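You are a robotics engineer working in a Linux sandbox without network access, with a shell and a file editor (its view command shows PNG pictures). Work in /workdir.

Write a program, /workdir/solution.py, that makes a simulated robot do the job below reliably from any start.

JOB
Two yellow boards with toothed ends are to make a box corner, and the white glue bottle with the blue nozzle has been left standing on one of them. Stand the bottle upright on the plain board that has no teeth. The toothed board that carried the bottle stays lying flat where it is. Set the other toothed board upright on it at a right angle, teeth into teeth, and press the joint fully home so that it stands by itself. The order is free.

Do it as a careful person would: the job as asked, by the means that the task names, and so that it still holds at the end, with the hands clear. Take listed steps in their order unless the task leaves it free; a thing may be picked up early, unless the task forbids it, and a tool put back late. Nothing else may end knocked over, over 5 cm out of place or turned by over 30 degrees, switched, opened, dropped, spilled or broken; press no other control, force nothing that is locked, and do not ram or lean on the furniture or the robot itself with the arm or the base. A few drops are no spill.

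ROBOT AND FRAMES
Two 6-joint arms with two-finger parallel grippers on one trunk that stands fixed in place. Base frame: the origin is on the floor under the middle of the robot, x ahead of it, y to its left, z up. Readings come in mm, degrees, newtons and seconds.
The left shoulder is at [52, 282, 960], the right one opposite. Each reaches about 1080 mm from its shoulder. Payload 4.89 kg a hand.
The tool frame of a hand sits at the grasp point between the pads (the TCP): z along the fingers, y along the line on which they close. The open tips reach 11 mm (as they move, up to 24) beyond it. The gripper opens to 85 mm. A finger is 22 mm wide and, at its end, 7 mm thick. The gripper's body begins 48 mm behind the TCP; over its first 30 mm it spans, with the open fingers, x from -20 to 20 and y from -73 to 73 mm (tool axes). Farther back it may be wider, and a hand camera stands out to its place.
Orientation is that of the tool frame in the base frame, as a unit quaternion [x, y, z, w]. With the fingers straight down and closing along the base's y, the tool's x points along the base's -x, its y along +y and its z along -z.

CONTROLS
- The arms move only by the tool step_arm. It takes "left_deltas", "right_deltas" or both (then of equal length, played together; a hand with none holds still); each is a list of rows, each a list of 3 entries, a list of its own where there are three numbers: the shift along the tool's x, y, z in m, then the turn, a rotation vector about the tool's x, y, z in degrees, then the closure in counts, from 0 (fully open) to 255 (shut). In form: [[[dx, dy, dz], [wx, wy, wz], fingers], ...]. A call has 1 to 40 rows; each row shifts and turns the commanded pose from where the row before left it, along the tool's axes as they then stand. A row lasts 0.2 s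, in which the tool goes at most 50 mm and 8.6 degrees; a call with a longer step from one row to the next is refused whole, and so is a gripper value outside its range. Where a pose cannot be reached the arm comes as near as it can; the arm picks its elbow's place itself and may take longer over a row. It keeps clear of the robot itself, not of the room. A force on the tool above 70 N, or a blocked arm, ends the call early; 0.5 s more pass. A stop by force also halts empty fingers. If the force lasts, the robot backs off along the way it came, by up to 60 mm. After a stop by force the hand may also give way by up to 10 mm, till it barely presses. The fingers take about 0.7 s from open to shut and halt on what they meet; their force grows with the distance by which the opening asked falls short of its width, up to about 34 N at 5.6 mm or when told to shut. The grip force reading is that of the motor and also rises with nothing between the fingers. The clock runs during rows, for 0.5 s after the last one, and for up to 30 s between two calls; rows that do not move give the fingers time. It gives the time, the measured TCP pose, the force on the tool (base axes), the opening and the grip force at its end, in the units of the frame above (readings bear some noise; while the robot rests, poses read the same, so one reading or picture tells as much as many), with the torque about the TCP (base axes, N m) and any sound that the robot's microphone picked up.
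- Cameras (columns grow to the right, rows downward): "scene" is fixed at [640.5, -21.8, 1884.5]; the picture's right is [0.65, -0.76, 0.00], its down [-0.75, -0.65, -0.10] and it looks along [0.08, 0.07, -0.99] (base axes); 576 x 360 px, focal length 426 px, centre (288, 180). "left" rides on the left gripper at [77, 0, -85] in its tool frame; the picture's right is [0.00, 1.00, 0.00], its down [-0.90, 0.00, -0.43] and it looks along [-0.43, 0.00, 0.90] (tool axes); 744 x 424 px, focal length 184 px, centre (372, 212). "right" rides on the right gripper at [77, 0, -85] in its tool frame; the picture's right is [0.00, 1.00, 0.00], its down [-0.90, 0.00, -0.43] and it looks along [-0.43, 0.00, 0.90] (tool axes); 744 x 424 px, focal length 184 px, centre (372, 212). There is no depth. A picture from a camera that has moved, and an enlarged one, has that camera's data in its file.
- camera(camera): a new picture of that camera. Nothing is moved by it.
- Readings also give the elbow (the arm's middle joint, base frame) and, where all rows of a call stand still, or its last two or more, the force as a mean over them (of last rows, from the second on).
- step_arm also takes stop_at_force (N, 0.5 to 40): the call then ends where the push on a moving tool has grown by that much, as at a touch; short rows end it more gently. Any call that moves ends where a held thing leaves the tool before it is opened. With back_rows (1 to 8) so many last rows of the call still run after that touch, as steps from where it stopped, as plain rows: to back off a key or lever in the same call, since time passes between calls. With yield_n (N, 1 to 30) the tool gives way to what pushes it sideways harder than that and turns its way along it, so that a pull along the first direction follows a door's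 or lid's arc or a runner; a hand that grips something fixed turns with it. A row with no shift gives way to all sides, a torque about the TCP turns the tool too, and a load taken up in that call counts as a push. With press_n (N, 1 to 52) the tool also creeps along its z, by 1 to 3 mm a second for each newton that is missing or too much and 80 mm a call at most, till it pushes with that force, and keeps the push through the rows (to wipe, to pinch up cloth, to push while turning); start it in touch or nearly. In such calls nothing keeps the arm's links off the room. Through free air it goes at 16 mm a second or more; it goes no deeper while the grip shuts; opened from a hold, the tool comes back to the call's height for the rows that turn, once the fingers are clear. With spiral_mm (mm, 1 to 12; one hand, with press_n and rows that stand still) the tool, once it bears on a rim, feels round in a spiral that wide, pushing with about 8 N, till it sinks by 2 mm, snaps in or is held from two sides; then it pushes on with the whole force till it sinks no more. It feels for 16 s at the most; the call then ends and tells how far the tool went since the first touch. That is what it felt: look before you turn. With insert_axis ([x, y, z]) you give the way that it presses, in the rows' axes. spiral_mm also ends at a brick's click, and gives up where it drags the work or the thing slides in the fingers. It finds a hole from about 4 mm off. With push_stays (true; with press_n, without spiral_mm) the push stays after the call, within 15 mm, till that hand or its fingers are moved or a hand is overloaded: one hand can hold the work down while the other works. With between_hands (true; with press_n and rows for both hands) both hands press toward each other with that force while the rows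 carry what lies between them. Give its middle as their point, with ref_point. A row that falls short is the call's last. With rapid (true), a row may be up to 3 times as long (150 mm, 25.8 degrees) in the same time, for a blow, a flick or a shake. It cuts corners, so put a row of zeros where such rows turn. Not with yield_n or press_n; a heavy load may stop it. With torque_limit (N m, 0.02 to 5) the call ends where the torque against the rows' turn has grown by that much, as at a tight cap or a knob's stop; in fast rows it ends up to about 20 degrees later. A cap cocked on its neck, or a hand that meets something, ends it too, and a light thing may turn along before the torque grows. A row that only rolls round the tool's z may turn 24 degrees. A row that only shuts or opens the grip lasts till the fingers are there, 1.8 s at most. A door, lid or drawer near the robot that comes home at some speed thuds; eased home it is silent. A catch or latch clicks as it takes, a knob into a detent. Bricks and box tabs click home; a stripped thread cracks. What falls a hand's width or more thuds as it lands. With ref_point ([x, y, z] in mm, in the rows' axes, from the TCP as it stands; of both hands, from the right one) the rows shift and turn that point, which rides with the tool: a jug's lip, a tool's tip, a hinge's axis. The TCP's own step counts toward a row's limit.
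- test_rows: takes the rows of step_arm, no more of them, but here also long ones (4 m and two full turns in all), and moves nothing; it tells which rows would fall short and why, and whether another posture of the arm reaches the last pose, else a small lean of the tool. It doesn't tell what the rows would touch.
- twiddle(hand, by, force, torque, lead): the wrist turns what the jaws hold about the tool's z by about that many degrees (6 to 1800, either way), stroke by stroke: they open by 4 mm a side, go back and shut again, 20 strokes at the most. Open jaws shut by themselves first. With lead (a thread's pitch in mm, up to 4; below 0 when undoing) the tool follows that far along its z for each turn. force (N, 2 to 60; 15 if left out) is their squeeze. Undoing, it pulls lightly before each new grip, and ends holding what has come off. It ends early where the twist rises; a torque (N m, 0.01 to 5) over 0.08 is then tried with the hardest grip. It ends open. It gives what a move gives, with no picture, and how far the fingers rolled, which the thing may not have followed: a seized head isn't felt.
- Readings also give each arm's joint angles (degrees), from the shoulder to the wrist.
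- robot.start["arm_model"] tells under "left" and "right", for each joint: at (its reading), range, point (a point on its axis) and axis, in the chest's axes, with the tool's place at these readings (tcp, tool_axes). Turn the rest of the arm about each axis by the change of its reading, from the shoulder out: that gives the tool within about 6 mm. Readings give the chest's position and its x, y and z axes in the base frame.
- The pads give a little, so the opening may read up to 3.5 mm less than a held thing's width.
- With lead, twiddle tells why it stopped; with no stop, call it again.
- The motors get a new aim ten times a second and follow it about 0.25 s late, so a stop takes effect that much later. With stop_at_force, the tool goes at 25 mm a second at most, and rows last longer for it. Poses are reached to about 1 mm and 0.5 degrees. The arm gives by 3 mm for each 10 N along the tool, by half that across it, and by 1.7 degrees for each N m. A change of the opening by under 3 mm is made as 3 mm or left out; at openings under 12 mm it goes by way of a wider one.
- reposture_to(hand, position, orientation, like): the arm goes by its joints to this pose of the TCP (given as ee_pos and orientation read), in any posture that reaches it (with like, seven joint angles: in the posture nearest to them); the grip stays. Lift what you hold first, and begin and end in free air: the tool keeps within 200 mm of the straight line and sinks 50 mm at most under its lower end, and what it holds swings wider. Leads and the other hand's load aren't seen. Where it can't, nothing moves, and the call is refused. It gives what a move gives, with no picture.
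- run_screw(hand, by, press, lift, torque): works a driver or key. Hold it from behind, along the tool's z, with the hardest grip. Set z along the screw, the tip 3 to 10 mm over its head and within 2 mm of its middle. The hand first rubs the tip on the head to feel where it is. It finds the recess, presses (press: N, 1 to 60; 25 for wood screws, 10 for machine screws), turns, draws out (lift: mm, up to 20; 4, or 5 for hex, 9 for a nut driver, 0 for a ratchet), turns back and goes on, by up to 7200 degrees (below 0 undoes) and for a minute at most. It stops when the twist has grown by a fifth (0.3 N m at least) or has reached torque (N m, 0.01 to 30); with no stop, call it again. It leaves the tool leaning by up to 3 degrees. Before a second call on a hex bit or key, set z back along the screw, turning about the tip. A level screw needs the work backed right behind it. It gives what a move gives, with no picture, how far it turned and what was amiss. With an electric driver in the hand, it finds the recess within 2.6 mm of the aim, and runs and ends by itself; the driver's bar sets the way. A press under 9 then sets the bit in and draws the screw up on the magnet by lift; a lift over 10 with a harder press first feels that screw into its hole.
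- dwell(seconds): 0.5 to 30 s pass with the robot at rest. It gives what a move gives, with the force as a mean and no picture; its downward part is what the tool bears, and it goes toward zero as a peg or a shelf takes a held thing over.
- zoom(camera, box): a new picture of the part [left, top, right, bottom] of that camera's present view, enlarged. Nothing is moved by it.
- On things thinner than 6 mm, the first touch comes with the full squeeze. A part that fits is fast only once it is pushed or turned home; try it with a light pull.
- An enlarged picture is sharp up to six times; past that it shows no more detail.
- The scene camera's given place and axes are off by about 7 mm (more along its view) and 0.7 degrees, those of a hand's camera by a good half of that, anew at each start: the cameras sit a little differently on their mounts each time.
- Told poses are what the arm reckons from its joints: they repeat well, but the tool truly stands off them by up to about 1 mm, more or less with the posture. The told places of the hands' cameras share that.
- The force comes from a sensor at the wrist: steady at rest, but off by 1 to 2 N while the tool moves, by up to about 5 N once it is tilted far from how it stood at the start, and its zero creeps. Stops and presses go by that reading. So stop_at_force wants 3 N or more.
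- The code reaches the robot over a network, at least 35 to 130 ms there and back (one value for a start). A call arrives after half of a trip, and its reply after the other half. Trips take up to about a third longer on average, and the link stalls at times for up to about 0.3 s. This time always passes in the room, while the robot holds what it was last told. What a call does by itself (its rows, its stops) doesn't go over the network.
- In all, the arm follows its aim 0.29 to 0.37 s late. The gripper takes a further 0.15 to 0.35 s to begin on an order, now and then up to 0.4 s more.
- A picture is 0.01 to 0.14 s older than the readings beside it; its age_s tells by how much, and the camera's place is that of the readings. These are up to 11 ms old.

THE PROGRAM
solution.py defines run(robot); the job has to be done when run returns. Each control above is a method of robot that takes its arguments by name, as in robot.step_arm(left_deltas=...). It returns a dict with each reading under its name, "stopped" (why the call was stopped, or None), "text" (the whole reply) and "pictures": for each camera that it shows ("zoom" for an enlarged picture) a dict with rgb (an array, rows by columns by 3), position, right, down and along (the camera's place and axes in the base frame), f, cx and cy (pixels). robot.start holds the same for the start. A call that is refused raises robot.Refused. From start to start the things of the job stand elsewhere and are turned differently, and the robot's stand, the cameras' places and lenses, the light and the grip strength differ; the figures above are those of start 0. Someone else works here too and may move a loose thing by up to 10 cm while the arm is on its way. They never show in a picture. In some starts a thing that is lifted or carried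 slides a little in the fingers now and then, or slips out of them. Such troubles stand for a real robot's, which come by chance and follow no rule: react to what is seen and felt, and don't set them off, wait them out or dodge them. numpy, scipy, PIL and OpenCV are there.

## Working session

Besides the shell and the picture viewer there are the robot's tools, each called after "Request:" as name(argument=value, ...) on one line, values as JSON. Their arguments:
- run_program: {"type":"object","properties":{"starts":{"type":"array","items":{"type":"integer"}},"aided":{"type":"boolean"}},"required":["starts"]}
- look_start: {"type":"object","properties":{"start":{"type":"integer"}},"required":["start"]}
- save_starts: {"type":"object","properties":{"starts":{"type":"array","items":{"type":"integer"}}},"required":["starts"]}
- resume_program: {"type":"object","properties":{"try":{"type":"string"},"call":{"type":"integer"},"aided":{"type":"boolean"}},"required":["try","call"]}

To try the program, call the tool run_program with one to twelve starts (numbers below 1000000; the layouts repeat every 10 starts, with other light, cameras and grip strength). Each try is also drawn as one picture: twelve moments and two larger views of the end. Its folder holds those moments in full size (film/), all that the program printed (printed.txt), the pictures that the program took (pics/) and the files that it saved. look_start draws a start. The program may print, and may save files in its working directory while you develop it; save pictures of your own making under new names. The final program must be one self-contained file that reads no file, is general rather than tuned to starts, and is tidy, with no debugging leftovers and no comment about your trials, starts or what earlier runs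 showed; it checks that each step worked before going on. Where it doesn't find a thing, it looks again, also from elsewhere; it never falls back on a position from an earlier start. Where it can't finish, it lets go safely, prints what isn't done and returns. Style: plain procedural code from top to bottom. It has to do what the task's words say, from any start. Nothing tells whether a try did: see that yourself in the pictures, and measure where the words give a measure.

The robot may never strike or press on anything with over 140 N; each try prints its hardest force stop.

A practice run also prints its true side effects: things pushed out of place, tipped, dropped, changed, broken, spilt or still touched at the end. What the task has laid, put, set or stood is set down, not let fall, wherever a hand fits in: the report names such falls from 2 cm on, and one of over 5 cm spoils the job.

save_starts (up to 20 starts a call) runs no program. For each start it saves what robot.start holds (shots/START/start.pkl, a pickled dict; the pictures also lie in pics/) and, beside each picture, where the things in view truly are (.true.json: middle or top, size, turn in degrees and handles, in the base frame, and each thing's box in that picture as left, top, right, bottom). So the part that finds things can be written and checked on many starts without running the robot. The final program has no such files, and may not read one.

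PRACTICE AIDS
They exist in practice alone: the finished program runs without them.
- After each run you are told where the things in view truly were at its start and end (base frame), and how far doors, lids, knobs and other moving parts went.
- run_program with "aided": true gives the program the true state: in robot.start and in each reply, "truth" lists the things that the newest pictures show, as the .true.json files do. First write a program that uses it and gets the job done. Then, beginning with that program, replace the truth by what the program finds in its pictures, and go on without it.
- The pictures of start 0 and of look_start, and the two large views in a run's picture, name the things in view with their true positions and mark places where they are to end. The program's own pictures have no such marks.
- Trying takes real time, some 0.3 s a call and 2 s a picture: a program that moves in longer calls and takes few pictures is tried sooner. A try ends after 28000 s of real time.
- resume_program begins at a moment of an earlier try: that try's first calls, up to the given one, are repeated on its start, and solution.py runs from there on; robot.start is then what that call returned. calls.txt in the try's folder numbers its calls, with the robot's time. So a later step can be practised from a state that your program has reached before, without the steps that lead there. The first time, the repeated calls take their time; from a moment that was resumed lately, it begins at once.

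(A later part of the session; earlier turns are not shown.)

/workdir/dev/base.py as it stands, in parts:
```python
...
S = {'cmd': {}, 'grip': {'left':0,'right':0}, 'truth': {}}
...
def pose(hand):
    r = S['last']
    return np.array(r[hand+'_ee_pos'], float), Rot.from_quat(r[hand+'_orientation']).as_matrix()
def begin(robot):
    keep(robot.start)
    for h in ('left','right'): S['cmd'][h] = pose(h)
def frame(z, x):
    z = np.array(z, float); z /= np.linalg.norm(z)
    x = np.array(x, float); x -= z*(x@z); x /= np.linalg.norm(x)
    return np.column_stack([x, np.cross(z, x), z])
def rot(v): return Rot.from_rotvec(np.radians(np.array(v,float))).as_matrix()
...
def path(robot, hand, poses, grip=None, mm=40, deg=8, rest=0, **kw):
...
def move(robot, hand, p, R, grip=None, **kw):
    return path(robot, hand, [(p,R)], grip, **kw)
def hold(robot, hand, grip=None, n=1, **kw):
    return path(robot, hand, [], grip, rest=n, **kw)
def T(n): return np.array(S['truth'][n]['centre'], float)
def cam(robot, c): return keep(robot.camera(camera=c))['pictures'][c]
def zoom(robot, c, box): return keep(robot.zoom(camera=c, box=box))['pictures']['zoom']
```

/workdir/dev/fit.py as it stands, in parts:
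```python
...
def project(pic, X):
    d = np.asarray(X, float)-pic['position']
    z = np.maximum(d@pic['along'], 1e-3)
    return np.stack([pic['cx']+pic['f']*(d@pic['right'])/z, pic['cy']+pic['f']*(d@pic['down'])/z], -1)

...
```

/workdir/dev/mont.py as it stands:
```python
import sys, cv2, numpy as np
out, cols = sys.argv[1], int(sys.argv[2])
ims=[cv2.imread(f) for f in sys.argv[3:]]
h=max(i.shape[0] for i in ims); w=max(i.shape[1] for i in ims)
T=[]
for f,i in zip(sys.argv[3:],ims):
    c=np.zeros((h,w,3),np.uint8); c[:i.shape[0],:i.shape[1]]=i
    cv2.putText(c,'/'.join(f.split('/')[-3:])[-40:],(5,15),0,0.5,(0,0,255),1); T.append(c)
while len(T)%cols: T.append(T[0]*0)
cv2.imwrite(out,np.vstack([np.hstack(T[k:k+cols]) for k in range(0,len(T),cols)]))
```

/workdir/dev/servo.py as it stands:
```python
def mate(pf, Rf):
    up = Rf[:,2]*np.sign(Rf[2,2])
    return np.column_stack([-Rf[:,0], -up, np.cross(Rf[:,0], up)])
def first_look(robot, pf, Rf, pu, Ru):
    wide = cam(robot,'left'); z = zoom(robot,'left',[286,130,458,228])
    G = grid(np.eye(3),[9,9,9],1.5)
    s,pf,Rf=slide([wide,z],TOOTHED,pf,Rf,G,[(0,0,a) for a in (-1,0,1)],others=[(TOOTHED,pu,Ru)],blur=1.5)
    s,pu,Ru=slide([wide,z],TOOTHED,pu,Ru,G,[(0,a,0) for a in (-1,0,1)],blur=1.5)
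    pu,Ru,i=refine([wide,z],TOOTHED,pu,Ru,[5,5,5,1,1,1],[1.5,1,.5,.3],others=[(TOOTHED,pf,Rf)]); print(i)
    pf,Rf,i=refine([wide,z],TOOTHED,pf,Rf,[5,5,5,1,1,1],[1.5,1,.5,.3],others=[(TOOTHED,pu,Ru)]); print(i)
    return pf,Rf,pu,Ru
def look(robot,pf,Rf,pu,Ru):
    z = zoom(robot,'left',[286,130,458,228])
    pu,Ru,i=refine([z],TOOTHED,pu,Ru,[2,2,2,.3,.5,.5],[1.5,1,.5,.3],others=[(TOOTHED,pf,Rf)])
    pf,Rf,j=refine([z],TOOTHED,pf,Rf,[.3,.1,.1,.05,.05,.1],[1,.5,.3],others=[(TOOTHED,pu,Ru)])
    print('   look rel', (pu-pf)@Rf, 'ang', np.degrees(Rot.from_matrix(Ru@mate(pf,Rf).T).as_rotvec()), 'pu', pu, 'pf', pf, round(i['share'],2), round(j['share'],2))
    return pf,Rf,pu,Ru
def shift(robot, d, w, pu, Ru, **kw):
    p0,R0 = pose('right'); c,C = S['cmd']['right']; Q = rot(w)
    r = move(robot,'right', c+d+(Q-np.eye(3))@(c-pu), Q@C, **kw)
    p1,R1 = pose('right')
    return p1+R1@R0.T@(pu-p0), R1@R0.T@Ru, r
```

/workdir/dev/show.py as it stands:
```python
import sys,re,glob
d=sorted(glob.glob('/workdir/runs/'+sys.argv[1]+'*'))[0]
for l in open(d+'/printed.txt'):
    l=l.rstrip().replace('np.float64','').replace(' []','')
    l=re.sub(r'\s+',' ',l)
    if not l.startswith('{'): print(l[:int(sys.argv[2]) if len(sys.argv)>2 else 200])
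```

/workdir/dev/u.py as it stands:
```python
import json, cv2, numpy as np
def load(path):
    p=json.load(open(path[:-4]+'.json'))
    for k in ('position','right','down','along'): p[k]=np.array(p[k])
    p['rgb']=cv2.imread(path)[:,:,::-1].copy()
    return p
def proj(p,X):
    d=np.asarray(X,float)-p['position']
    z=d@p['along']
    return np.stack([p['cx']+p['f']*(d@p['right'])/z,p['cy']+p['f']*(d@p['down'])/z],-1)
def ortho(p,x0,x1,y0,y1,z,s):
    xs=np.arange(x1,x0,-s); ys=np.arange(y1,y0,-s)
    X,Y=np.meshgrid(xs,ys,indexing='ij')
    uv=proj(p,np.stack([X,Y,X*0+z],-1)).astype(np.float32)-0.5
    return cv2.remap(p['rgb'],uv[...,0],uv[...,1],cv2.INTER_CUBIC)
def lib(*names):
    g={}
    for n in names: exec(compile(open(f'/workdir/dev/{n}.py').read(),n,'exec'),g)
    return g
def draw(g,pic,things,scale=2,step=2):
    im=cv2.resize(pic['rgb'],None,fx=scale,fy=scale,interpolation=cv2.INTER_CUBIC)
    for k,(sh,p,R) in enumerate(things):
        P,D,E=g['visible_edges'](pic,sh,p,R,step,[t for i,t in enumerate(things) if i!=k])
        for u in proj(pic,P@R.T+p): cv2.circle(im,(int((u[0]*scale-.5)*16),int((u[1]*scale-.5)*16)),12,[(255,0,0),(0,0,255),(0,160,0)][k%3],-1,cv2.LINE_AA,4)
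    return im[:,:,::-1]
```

```bash
cd /workdir; python3 dev/show.py 006 | head -30 | cut -c1-150; P=runs/006_start0/pics; L=($(ls $P/*.png)); n=${#L[@]}; python3 dev/mont.py m.png 2 ${L[@]:$((n-2)):2}
```

```text
 look rel [-0.91 2.61 37.28] ang [-0.08 -0.28 0.04] pu [ 701.24 -109.43 910.75] pf [ 700.22 -106.86 873.48] 0.88 0.91
OFFSET 1.5
move right [ 695.4 -102.2 1085.9] -> [ 695.6 -102.3 1086.2] ang [0.3 0.1 0.1] F [0.7, 0.1, -1.4] T [-0.04, 0.34, -0.03] w 18.8 33.6 t 55.7 
 look rel [ 1.43 0.14 23.53] ang [ 0.29 0.11 -0.02] pu [ 698.89 -106.96 897.01] pf [ 700.23 -106.86 873.47] 0.88 0.8
move right [ 695.4 -102.2 1076.9] -> [ 695.2 -102.5 1082.1] ang [0.3 0.1 0.1] F [0.4, 0.8, -0.8] T [-0.08, 0.21, -0.07] w 18.8 33.9 t 58.3 stopped in 
 look rel [ 1.67 0.15 18.83] ang [ 0.33 0.09 -0.06] pu [ 698.59 -106.98 892.3 ] pf [ 700.19 -106.86 873.47] 0.91 0.85
move right [ 695.2 -102.5 1090.1] -> [ 695.9 -102. 1089.6] ang [-0. 0.1 0. ] F [0.8, 0.6, -2.9] T [-0.09, 0.2, -0.09] w 18.8 34.1 t 60.3 
 look rel [ 1.21 -0.22 26.99] ang [ 0.35 0.1 -0.08] pu [ 699.11 -106.6 900.45] pf [ 700.21 -106.86 873.46] 0.84 0.84
OFFSET 1.0
move right [ 695.1 -102.6 1086.1] -> [ 695. -102. 1086.6] ang [-0. -0.3 -0.1] F [0.5, 0.0, -2.1] T [-0.04, 0.25, -0.01] w 18.8 33.5 t 61.9 
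 look rel [ 0.95 0.76 23.38] ang [-0.02 -0.31 -0.04] pu [ 699.37 -107.59 896.85] pf [ 700.23 -106.87 873.47] 0.88 0.83
move right [ 695. -102.6 1077.1] -> [ 695.6 -102.2 1082.2] ang [ 0.1 -0. -0.1] F [1.4, -0.2, -0.1] T [0.07, 0.38, 0.01] w 18.8 33.4 t 64.2 stopped in 
 look rel [ 0.8 1.12 19.02] ang [ 0.11 -0.13 -0.02] pu [ 699.51 -107.96 892.49] pf [ 700.25 -106.87 873.47] 0.9 0.96
move right [ 695.6 -102.2 1090.2] -> [ 695.7 -101.9 1090.1] ang [-0.1 -0.3 -0. ] F [0.6, -0.2, -3.0] T [-0.01, 0.19, 0.01] w 18.8 33.5 t 66.2 
 look rel [ 0.33 0.85 27.39] ang [ 0. -0.31 -0.02] pu [ 700.01 -107.68 900.86] pf [ 700.23 -106.87 873.47] 0.88 0.83
OFFSET 0.6
move right [ 696.4 -102.3 1085.8] -> [ 696. -102. 1086.2] ang [-0.4 -0.1 -0. ] F [0.4, 0.7, -2.0] T [-0.11, 0.26, -0.07] w 18.8 33.4 t 67.8 
 look rel [ 1.19 1.8 23.4 ] ang [-0.24 0.23 -0.07] pu [ 699.14 -108.63 896.85] pf [ 700.25 -106.87 873.45] 0.85 0.83
move right [ 696.3 -102.4 1076.8] -> [ 695.5 -102.4 1082.3] ang [-0.5 -0.2 -0.1] F [1.2, 0.1, -1.2] T [-0.08, 0.21, -0.05] w 18.8 33.4 t 70.6 stopped 
 look rel [ 1.39 2.43 19.54] ang [-0.32 0.17 -0.2 ] pu [ 698.86 -109.27 893. ] pf [ 700.19 -106.87 873.45] 0.88 0.8
move right [ 695.5 -102.4 1090.3] -> [ 696.7 -102.3 1089.9] ang [0.1 0. 0. ] F [1.2, -0.3, -2.7] T [0.01, 0.25, 0.02] w 18.8 34.0 t 72.5 
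 look rel [ 0.76 2.28 27.39] ang [-0.2 0.18 -0.07] pu [ 699.55 -109.11 900.83] pf [ 700.22 -106.87 873.44] 0.85 0.85
OFFSET 0.3
move right [ 695.4 -101.8 1085.9] -> [ 696.3 -101.7 1086. ] ang [-0.1 0.2 -0. ] F [0.8, 0.2, -2.1] T [-0.02, 0.28, -0.03] w 18.8 33.6 t 74.1 
 look rel [ 1.1 1.48 23.25] ang [-0.2 0.21 -0.1 ] pu [ 699.23 -108.32 896.69] pf [ 700.24 -106.88 873.44] 0.87 0.82
move right [ 695.4 -101.8 1076.9] -> [ 695.7 -101.6 1082.1] ang [-0.1 0.2 -0. ] F [1.0, 0.3, -0.5] T [-0.02, 0.25, -0.02] w 18.8 33.9 t 76.5 stopped i
 look rel [ 1.32 1.38 19.19] ang [-0.21 0.28 -0.12] pu [ 699.01 -108.23 892.64] pf [ 700.27 -106.88 873.44] 0.85 0.79
move right [ 695.7 -101.6 1090.1] -> [ 696. -100.8 1090. ] ang [0. 0. 0.] F [1.2, -0.1, -2.5] T [-0.02, 0.28, -0.02] w 18.8 34.0 t 78.4 
 look rel [ 1.27 0.77 27.33] ang [-0.2 0.18 -0.1 ] pu [ 699.06 -107.61 900.77] pf [ 700.22 -106.88 873.44] 0.85 0.83
OFFSET 0.0
```

View /workdir/m.png

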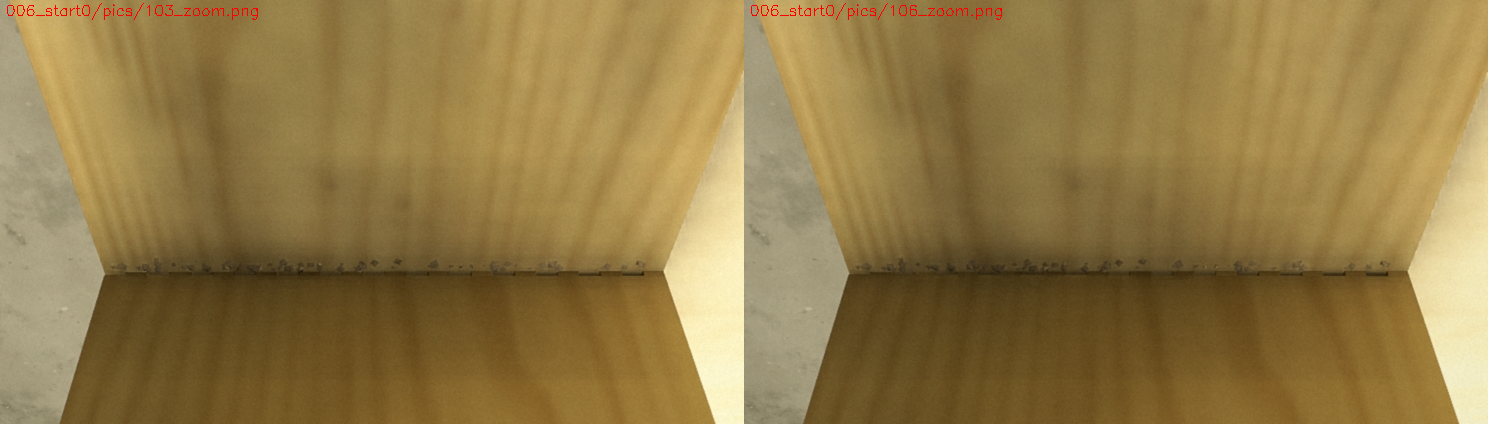

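```bash
cd /workdir; python3 dev/show.py 006 | sed -n 31,42p | cut -c1-150; tail -4 runs/006_start0/calls.txt;  cat dev/base.py dev/fit.py dev/servo.py > solution.py; cat >> solution.py <<'EOF'
def run(robot):
    begin(robot); S['grip']['right']=255
    pf=np.array([700.38,-106.91,873.41]); Rf=rot([0.12,0.27,180-.53]); Ru=mate(pf,Rf); pu=np.array([700.47,-107.07,874.75])
    Rf = rot([.12,.27,-.53])@rot([0,0,180]); Ru=rot([.34,-.33,-.15])@mate(pf,Rf)
    pf,Rf,pu,Ru = look(robot,pf,Rf,pu,Ru)
    for k in range(9):
        pu,Ru,r = shift(robot,np.array([0,0,-2.]),(0,0,0),pu,Ru,mm=1,rest=3)
        print([l for l in r['text'].split('\n') if not l.startswith(('left','right','chest','time'))])
        pf,Rf,pu,Ru = look(robot,pf,Rf,pu,Ru)
        if r['right_ft_force'][2] > 50: break
    for k in range(10):
        pu,Ru,r = shift(robot,np.array([0,0,3.]),(0,0,0),pu,Ru,mm=1,rest=3)
        pf,Rf,pu,Ru = look(robot,pf,Rf,pu,Ru)
        if r['right_ft_force'][2] < -4: break
EOF
```

```text
move right [ 696.4 -102.5 1085.8] -> [ 696.7 -102.2 1085.8] ang [ 0.1 -0.1 0. ] F [0.9, -0.4, -1.5] T [0.03, 0.36, 0.03] w 18.8 33.5 t 80.0 
 look rel [-0.29 1.07 23.09] ang [ 0.13 -0.21 -0.07] pu [ 700.6 -107.93 896.53] pf [ 700.22 -106.89 873.44] 0.86 0.82
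move right [ 696.3 -102.5 1076.8] -> [ 696.5 -102.4 1082.3] ang [ 0.1 -0.2 -0.1] F [1.2, -0.1, -0.4] T [-0.02, 0.35, 0.0] w 18.8 33.9 t 82.5 stopped i
 look rel [-0.53 1.08 19.23] ang [ 0.07 -0.16 -0.2 ] pu [ 700.76 -107.96 892.67] pf [ 700.16 -106.89 873.44] 0.89 0.84
move right [ 696.5 -102.4 1090.3] -> [ 696.4 -102.2 1090.4] ang [0. 0. 0.] F [0.4, 0.5, -1.9] T [-0.07, 0.26, -0.08] w 18.8 33.8 t 84.5 
 look rel [-0.74 0.89 27.67] ang [ 0.08 -0.21 -0.16] pu [ 701.08 -107.76 901.11] pf [ 700.23 -106.89 873.44] 0.89 0.84
move right [ 696.5 -102.4 1087.8] -> [ 696.9 -102.1 1088.1] ang [0. 0. 0.] F [1.0, -0.3, -2.3] T [0.02, 0.28, 0.03] w 18.8 33.4 t 86.7 
 look rel [-1.15 0.91 25.58] ang [ 0.08 -0.26 -0.13] pu [ 701.45 -107.78 899.01] pf [ 700.21 -106.9 873.43] 0.87 0.83
move right [ 696.5 -102.4 1085.3] -> [ 696.5 -102.5 1085.4] ang [0. 0. 0.] F [1.3, 0.5, -2.3] T [-0.07, 0.32, -0.07] w 18.8 34.0 t 88.9 
 look rel [-0.78 0.92 22.61] ang [ 0.1 -0.34 -0.08] pu [ 701.05 -107.81 896.05] pf [ 700.19 -106.9 873.44] 0.86 0.81
move right [ 696.5 -102.4 1082.8] -> [ 696.8 -102.2 1083.4] ang [0. 0. 0.] F [0.9, 0.3, -2.1] T [-0.04, 0.3, -0.03] w 18.8 34.1 t 91.0 
 look rel [-1.16 0.86 20.67] ang [ 0.12 -0.32 -0.08] pu [ 701.41 -107.76 894.11] pf [ 700.18 -106.91 873.44] 0.87 0.82
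85 108.3 s step_arm
86 108.4 s zoom
87 110.4 s step_arm
88 110.5 s zoom
```

Request:
resume_program(try="006_start0", call=87)

```text
start 0: the program ran to its end; ended at 141 s after 31 calls; force stops 0; side effects: pine end is still touched; picture: runs/007_start0/film.png
truly, at the start (base frame, mm): glue bottle middle [710.0, 30.0, 976.0], turned -90.0 degrees; uncut blank middle [760.0, 303.0, 879.0], turned 12.0 degrees; yellow pine side board middle [697.0, -10.0, 879.0], turned -90.0 degrees
truly, at the end (base frame, mm): glue bottle middle [760.0, 303.0, 976.0], turned -90.0 degrees; uncut blank middle [760.0, 303.0, 879.0], turned 12.0 degrees; yellow pine side board middle [698.0, -10.0, 880.0], turned -90.0 degrees; yellow pine end board middle [698.0, -102.0, 974.0], turned -90.0 degrees
27] pu [ 700.44 -107.07  873.69] pf [ 700.29 -106.88  873.33] 0.98 1.0
move right [ 695.6 -102.4 1050.7] -> [ 696.4 -102.8 1061.5] ang [ 0.1 -1.5 -0.2] F [4.1, -1.1, 28.4] T [-0.16, -0.19, -0.02] w 18.8 33.6 t 124.2  []
[]
   look rel [-0.15  0.21  0.29] ang [ 0.31 -0.42  0.26] pu [ 700.48 -107.09  873.62] pf [ 700.32 -106.88  873.32] 0.95 1.0
move right [ 695.6 -102.4 1048.7] -> [ 696.3 -102.6 1059.6] ang [ 0.1 -1.5 -0.2] F [3.7, -1.3, 28.5] T [-0.18, -0.17, -0.02] w 18.8 33.0 t 126.2  []
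[]
   look rel [-0.07  0.18 -1.6 ] ang [ 0.31 -0.26  0.26] pu [ 700.39 -107.05  871.71] pf [ 700.33 -106.87  873.31] 1.0 1.0
move right [ 695.6 -102.4 1046.7] -> [ 696.  -102.8 1057.9] ang [ 0.1 -1.5 -0.2] F [2.5, 0.6, 28.6] T [-0.2, -0.16, -0.05] w 18.8 33.4 t 128.1  []
[]
   look rel [ 0.02  0.25 -3.31] ang [ 0.28 -0.15  0.27] pu [ 700.26 -107.13  870.01] pf [ 700.3  -106.89  873.32] 1.0 1.0
move right [ 695.6 -102.4 1049.7] -> [ 696.1 -102.8 1057.9] ang [ 0.  -1.3 -0.1] F [2.3, 0.8, 22.7] T [-0.19, -0.22, -0.07] w 18.8 33.9 t 130.3  []
   look rel [ 0.18  0.3  -3.31] ang [ 0.2  -0.    0.39] pu [ 700.08 -107.18  870.01] pf [ 700.27 -106.89  873.31] 1.0 0.94
move right [ 695.6 -102.4 1052.7] -> [ 696.2 -102.8 1057.9] ang [ 0.  -1.  -0.1] F [2.2, 0.9, 17.3] T [-0.16, -0.21, -0.09] w 18.8 34.1 t 132.5  []
   look rel [ 0.3   0.27 -3.34] ang [0.19 0.19 0.43] pu [ 699.99 -107.16  869.98] pf [ 700.31 -106.89  873.32] 1.0 0.98
move right [ 695.6 -102.4 1055.7] -> [ 696.3 -102.9 1058. ] ang [ 0.  -0.7 -0.1] F [2.0, 0.9, 12.4] T [-0.12, -0.16, -0.07] w 18.8 33.7 t 134.6  []
   look rel [ 0.36  0.27 -3.26] ang [0.19 0.24 0.45] pu [ 699.93 -107.15  870.06] pf [ 700.31 -106.88  873.31] 1.0 0.98
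move right [ 695.6 -102.4 1058.7] -> [ 696.4 -102.9 1058. ] ang [ 0.  -0.5 -0. ] F [1.8, 0.8, 7.1] T [-0.1, -0.09, -0.08] w 18.8 33.9 t 136.8  []
   look rel [ 0.45  0.3  -3.27] ang [0.15 0.27 0.58] pu [ 699.84 -107.18  870.04] pf [ 700.3  -106.88  873.31] 1.0 0.97
move right [ 695.6 -102.4 1061.7] -> [ 696.4 -102.8 1058.1] ang [-0.  -0.1 -0. ] F [2.9, -1.0, 2.4] T [-0.1, -0.05, -0.08] w 18.8 33.9 t 139.0  []
   look rel [ 0.63  0.32 -3.2 ] ang [0.16 0.45 0.6 ] pu [ 699.61 -107.19  870.11] pf [ 700.26 -106.88  873.31] 0.94 0.97
move right [ 695.6 -102.4 1064.7] -> [ 697. -102. 1059.] ang [-0.3  0.3  0. ] F [1.0, 0.6, -4.6] T [-0.19, 0.26, -0.02] w 18.8 33.3 t 141.2  []
   look rel [ 0.38  0.42 -2.31] ang [-0.08  0.68  0.64] pu [ 699.74 -107.29  871.  ] pf [ 700.13 -106.88  873.32] 0.8 0.46
```

```bash
cd /workdir; python3 dev/show.py 007 | head -22 | cut -c1-230;  P=runs/007_start0/pics; L=($(ls $P/*zoom.png)); n=${#L[@]}; python3 dev/mont.py m.png 2 ${L[@]:$((n-2)):2}
```

```text
 look rel [-0.06 0.08 1.45] ang [ 0.31 -0.34 -0.13] pu [ 700.46 -106.98 874.82] pf [ 700.39 -106.89 873.37] 0.95 0.97
move right [ 695.6 -102.4 1062.7] -> [ 695.1 -102.5 1064.3] ang [-0. -0.1 -0. ] F [1.8, 0.2, 13.9] T [-0.11, 0.29, -0.02] w 18.8 33.6 t 112.4 
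[]
 look rel [-0.07 0.15 1.38] ang [ 0.27 -0.52 -0.17] pu [ 700.44 -107.03 874.73] pf [ 700.36 -106.88 873.35] 0.83 0.97
move right [ 695.6 -102.4 1060.7] -> [ 695.9 -102.7 1064.3] ang [ 0. -0.2 -0. ] F [1.3, 0.4, 17.6] T [-0.13, 0.31, -0.04] w 18.8 33.8 t 114.4 
[]
 look rel [-0.12 0.22 1.41] ang [ 0.24 -0.46 -0.04] pu [ 700.46 -107.11 874.76] pf [ 700.33 -106.88 873.35] 0.87 0.99
move right [ 695.6 -102.4 1058.7] -> [ 696.8 -102.8 1063.1] ang [ 0.1 -0.4 -0.1] F [5.5, 0.4, 17.7] T [-0.1, 0.12, 0.0] w 18.8 33.1 t 116.3 ['heard: snap']
['heard: snap']
 look rel [-0.16 0.1 0.35] ang [ 0.38 -0.29 0.09] pu [ 700.53 -106.98 873.69] pf [ 700.37 -106.88 873.34] 0.98 0.97
move right [ 695.6 -102.4 1056.7] -> [ 696.7 -102.8 1063. ] ang [ 0. -0.6 -0.1] F [4.5, -1.4, 20.1] T [-0.11, 0.05, 0.01] w 18.8 33.5 t 118.3 
[]
 look rel [-0.11 0.26 0.26] ang [ 0.27 -0.3 0.14] pu [ 700.48 -107.14 873.59] pf [ 700.37 -106.88 873.33] 1.0 0.99
move right [ 695.6 -102.4 1054.7] -> [ 696.7 -102.7 1062.8] ang [ 0. -0.9 -0.1] F [4.5, -1.1, 23.6] T [-0.15, -0.05, -0.02] w 18.8 33.4 t 120.3 
[]
 look rel [-0.13 0.18 0.32] ang [ 0.27 -0.32 0.19] pu [ 700.45 -107.06 873.64] pf [ 700.32 -106.87 873.32] 1.0 0.99
move right [ 695.6 -102.4 1052.7] -> [ 696.6 -102.7 1062.6] ang [ 0. -1.2 -0.1] F [5.0, -1.1, 27.0] T [-0.14, -0.14, 0.01] w 18.8 33.9 t 122.3 
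[]
 look rel [-0.15 0.19 0.36] ang [ 0.27 -0.42 0.27] pu [ 700.44 -107.07 873.69] pf [ 700.29 -106.88 873.33] 0.98 1.0
move right [ 695.6 -102.4 1050.7] -> [ 696.4 -102.8 1061.5] ang [ 0.1 -1.5 -0.2] F [4.1, -1.1, 28.4] T [-0.16, -0.19, -0.02] w 18.8 33.6 t 124.2 
[]
 look rel [-0.15 0.21 0.29] ang [ 0.31 -0.42 0.26] pu [ 700.48 -107.09 873.62] pf [ 700.32 -106.88 873.32] 0.95 1.0
```

View /workdir/m.png

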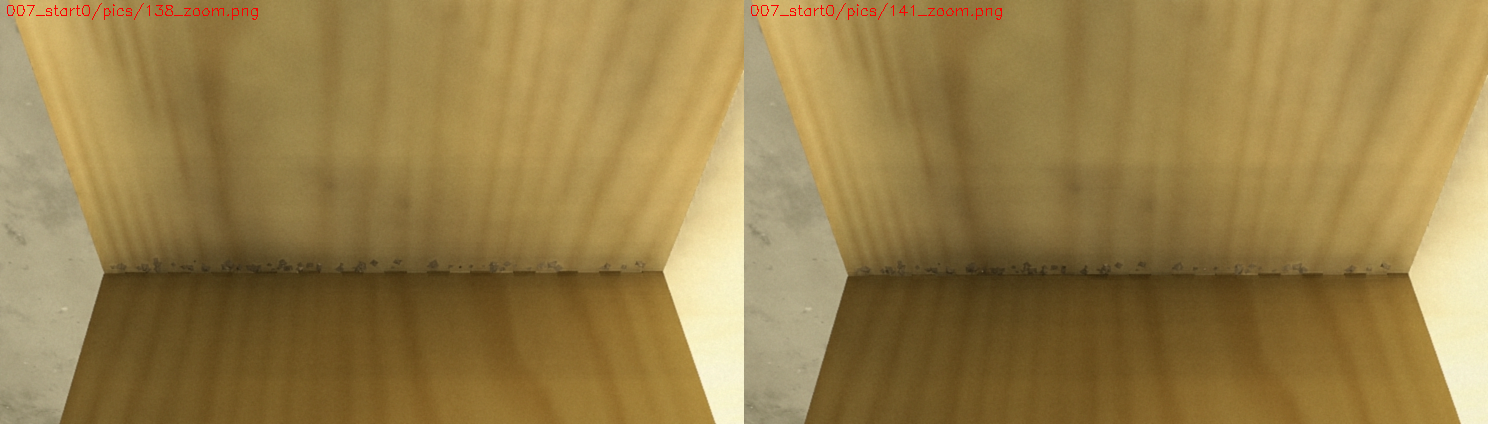

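```bash
cd /workdir
cat dev/base.py dev/fit.py dev/servo.py > solution.py; cat >> solution.py <<'EOF'
def zoom_at(robot, hand, X, pad=12):
    p, R = pose(hand)
    A = R@np.array([[0,1,0],[-.903,0,-.43],[-.43,0,.903]]).T
    pic = dict(position=p+R@[77,0,-85], right=A[:,0], down=A[:,1], along=A[:,2], f=184.3, cx=372, cy=212)
    uv = project(pic, X)
    lo = np.clip(uv.min(0)-pad, 0, [734,414]); hi = np.clip(uv.max(0)+pad, 10, [744,424])
    return zoom(robot, hand, [int(lo[0]),int(lo[1]),int(hi[0]),int(hi[1])])
def box(n, h=(90,110,10)):
    return T(n)+np.array([[a,b,c] for a in (-1,1) for b in (-1,1) for c in (-1,1)])*h
def tilt(az, t, xaz=None):
    a = np.radians(az); t = np.radians(t); out = np.array([np.cos(a), np.sin(a), 0])
    z = out*np.sin(t) + np.array([0,0,-np.cos(t)])
    x = -out if xaz is None else np.array([np.cos(np.radians(xaz)), np.sin(np.radians(xaz)), 0])
    return frame(z, x)
def run(robot):
    begin(robot)
    move(robot,'right',[620,-250,1200],tilt(0,25),rest=1)
    move(robot,'left',[600,220,1230],tilt(0,22),rest=1)
    cam(robot,'scene'); cam(robot,'right'); cam(robot,'left')
    zoom_at(robot,'left',box('uncut blank',(130,130,10)))
    zoom_at(robot,'left',box('side board'))
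    zoom_at(robot,'right',box('end board'))
    j = T('side board')+[0,-102.5+9.5,10]
    RV = frame([0,-np.sin(np.radians(25)),-np.cos(np.radians(25))],[0,1,0])
    move(robot,'left',T('side board')+[-20,70,260],RV,rest=1)
    zoom_at(robot,'left',box('side board'))
    cap = T('glue bottle'); cap[2] = 889+155
    RB = tilt(-20,25); z = RB[:,2]
    move(robot,'left',cap-z*90,RB,0,rest=2)
    cam(robot,'left')
    for k in range(3):
        cap = T('glue bottle'); cap[2] = 889+155
        move(robot,'left',cap-z*55,RB,0)
        cam(robot,'left')
        if np.linalg.norm((T('glue bottle')-cap)[:2]) < 3: break
    move(robot,'left',cap,RB,0, mm=15,rest=2)
    hold(robot,'left',255)
    move(robot,'left',cap+[0,0,25],RB, mm=10,rest=3)
    cam(robot,'left')
    for k in range(3):
        g = T('uncut blank'); g[2] = cap[2]
        move(robot,'left',g+[0,0,25],RB, mm=20,rest=3)
        cam(robot,'left')
        if np.linalg.norm((T('uncut blank')-g)[:2]) < 3: break
    r = move(robot,'left',g-[0,0,8],RB, mm=3, stop_at_force=4)
    hold(robot,'left',0)
    move(robot,'left',g-z*100,RB,0, mm=30)
    cam(robot,'left')
    s = np.sqrt(.5)
    RG = frame([s,s,0],[-1,1,0])
    e = T('end board')+[0,0,.5]; g = e+[0,-102.5+13,0]
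    move(robot,'right',e+[-20,-20,150],tilt(0,15,-110),rest=1)
    zoom_at(robot,'right',box('end board'))
    path(robot,'right',[(g+[-60,-60,170],frame([s,0,-s],[-1,0,-1])),(g+[-20,-70,120],RG)],100,deg=6,rest=1)
    cam(robot,'right'); zoom_at(robot,'right',box('end board'))
    for k in range(3):
        e = T('end board')+[0,0,.5]; g = e+[0,-102.5+13,0]
        move(robot,'right',g+[0,-60,0],RG,mm=25,rest=1)
        cam(robot,'right')
        if np.linalg.norm((T('end board')-e)[:2]) < 3: break
    move(robot,'right',g,RG,mm=5,stop_at_force=5,rest=1)
    hold(robot,'right',255)
    cam(robot,'right')
    tip = e+[0,102.5,30]
    move(robot,'right',g+[0,0,30],RG,mm=10,rest=3)
    ps = [(tip+rot([-k,0,0])@np.array([0,-192,0]), rot([-k,0,0])@RG) for k in range(5,91,5)]
    path(robot,'right',ps,rest=3)
    RU = ps[-1][1]
    j = T('side board')+[0,-102.5+9.5,10]
    move(robot,'right',j+[0,0,192+25],RU,mm=20,rest=3)
    cam(robot,'right')
    path(robot,'left',[(j+[0,220,280],RV),(j+[0,110,150],RV),(j+[0,65,119],RV)],rest=3)
    cam(robot,'left')
    pf=T('side board')+[0,-93,.5]; Rf=rot([0,0,180]); Ru=mate(pf,Rf); pu=T('end board')+[0,0,-93]
    pf,Rf,pu,Ru = first_look(robot,pf,Rf,pu,Ru)
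    pf,Rf,pu,Ru = look(robot,pf,Rf,pu,Ru)
    for k in range(6):
        print('TRY',k)
        for h in ((9,2.5) if k==0 else (2.5,)):
            w = np.degrees(Rot.from_matrix(mate(pf,Rf)@Ru.T).as_rotvec())*(k==0)
            pu,Ru,r = shift(robot,pf+Rf@[0,0.8,19+h]-pu,w,pu,Ru,rest=2,mm=5)
            pf,Rf,pu,Ru = look(robot,pf,Rf,pu,Ru)
        d = pf+Rf@[0,0.8,19-2]-pu
        pu,Ru,r = shift(robot,np.array([0,0,d[2]]),(0,0,0),pu,Ru,mm=.8,rest=2)
        pf,Rf,pu,Ru = look(robot,pf,Rf,pu,Ru)
        rel = (pu-pf)@Rf
        if rel[2] < 18: break
        print('SWEEP')
        pu,Ru,r = shift(robot,Rf@[-rel[0]-np.sign(rel[0])*2,0,0],(0,0,0),pu,Ru,mm=.4,rest=2)
        pf,Rf,pu,Ru = look(robot,pf,Rf,pu,Ru)
        rel = (pu-pf)@Rf
        if rel[2] < 18: break
        pu,Ru,r = shift(robot,np.array([0,0,5.]),(0,0,0),pu,Ru,mm=3,rest=2)
        pf,Rf,pu,Ru = look(robot,pf,Rf,pu,Ru)
    else: return
    pu,Ru,r = shift(robot,np.array([0,0,-(rel[2]-3)]),(0,0,0),pu,Ru,mm=1.5,rest=2,stop_at_force=10)
    pf,Rf,pu,Ru = look(robot,pf,Rf,pu,Ru)
    for k in range(12):
        pu,Ru,r = shift(robot,np.array([0,0,-(5. if k<2 else 2)]),(0,0,0),pu,Ru,mm=1.5,rest=3)
        if 'snap' in r['text'] or r['right_ft_force'][2] > 45: break
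    move(robot,'right',*pose('right'),mm=3,rest=2)
    hold(robot,'right',80)
    p,R = pose('right')
    move(robot,'right',p+[0,0,60],R,mm=20)
    cam(robot,'left'); zoom(robot,'left',[286,130,458,228])
EOF
```

```text
(no output)
```

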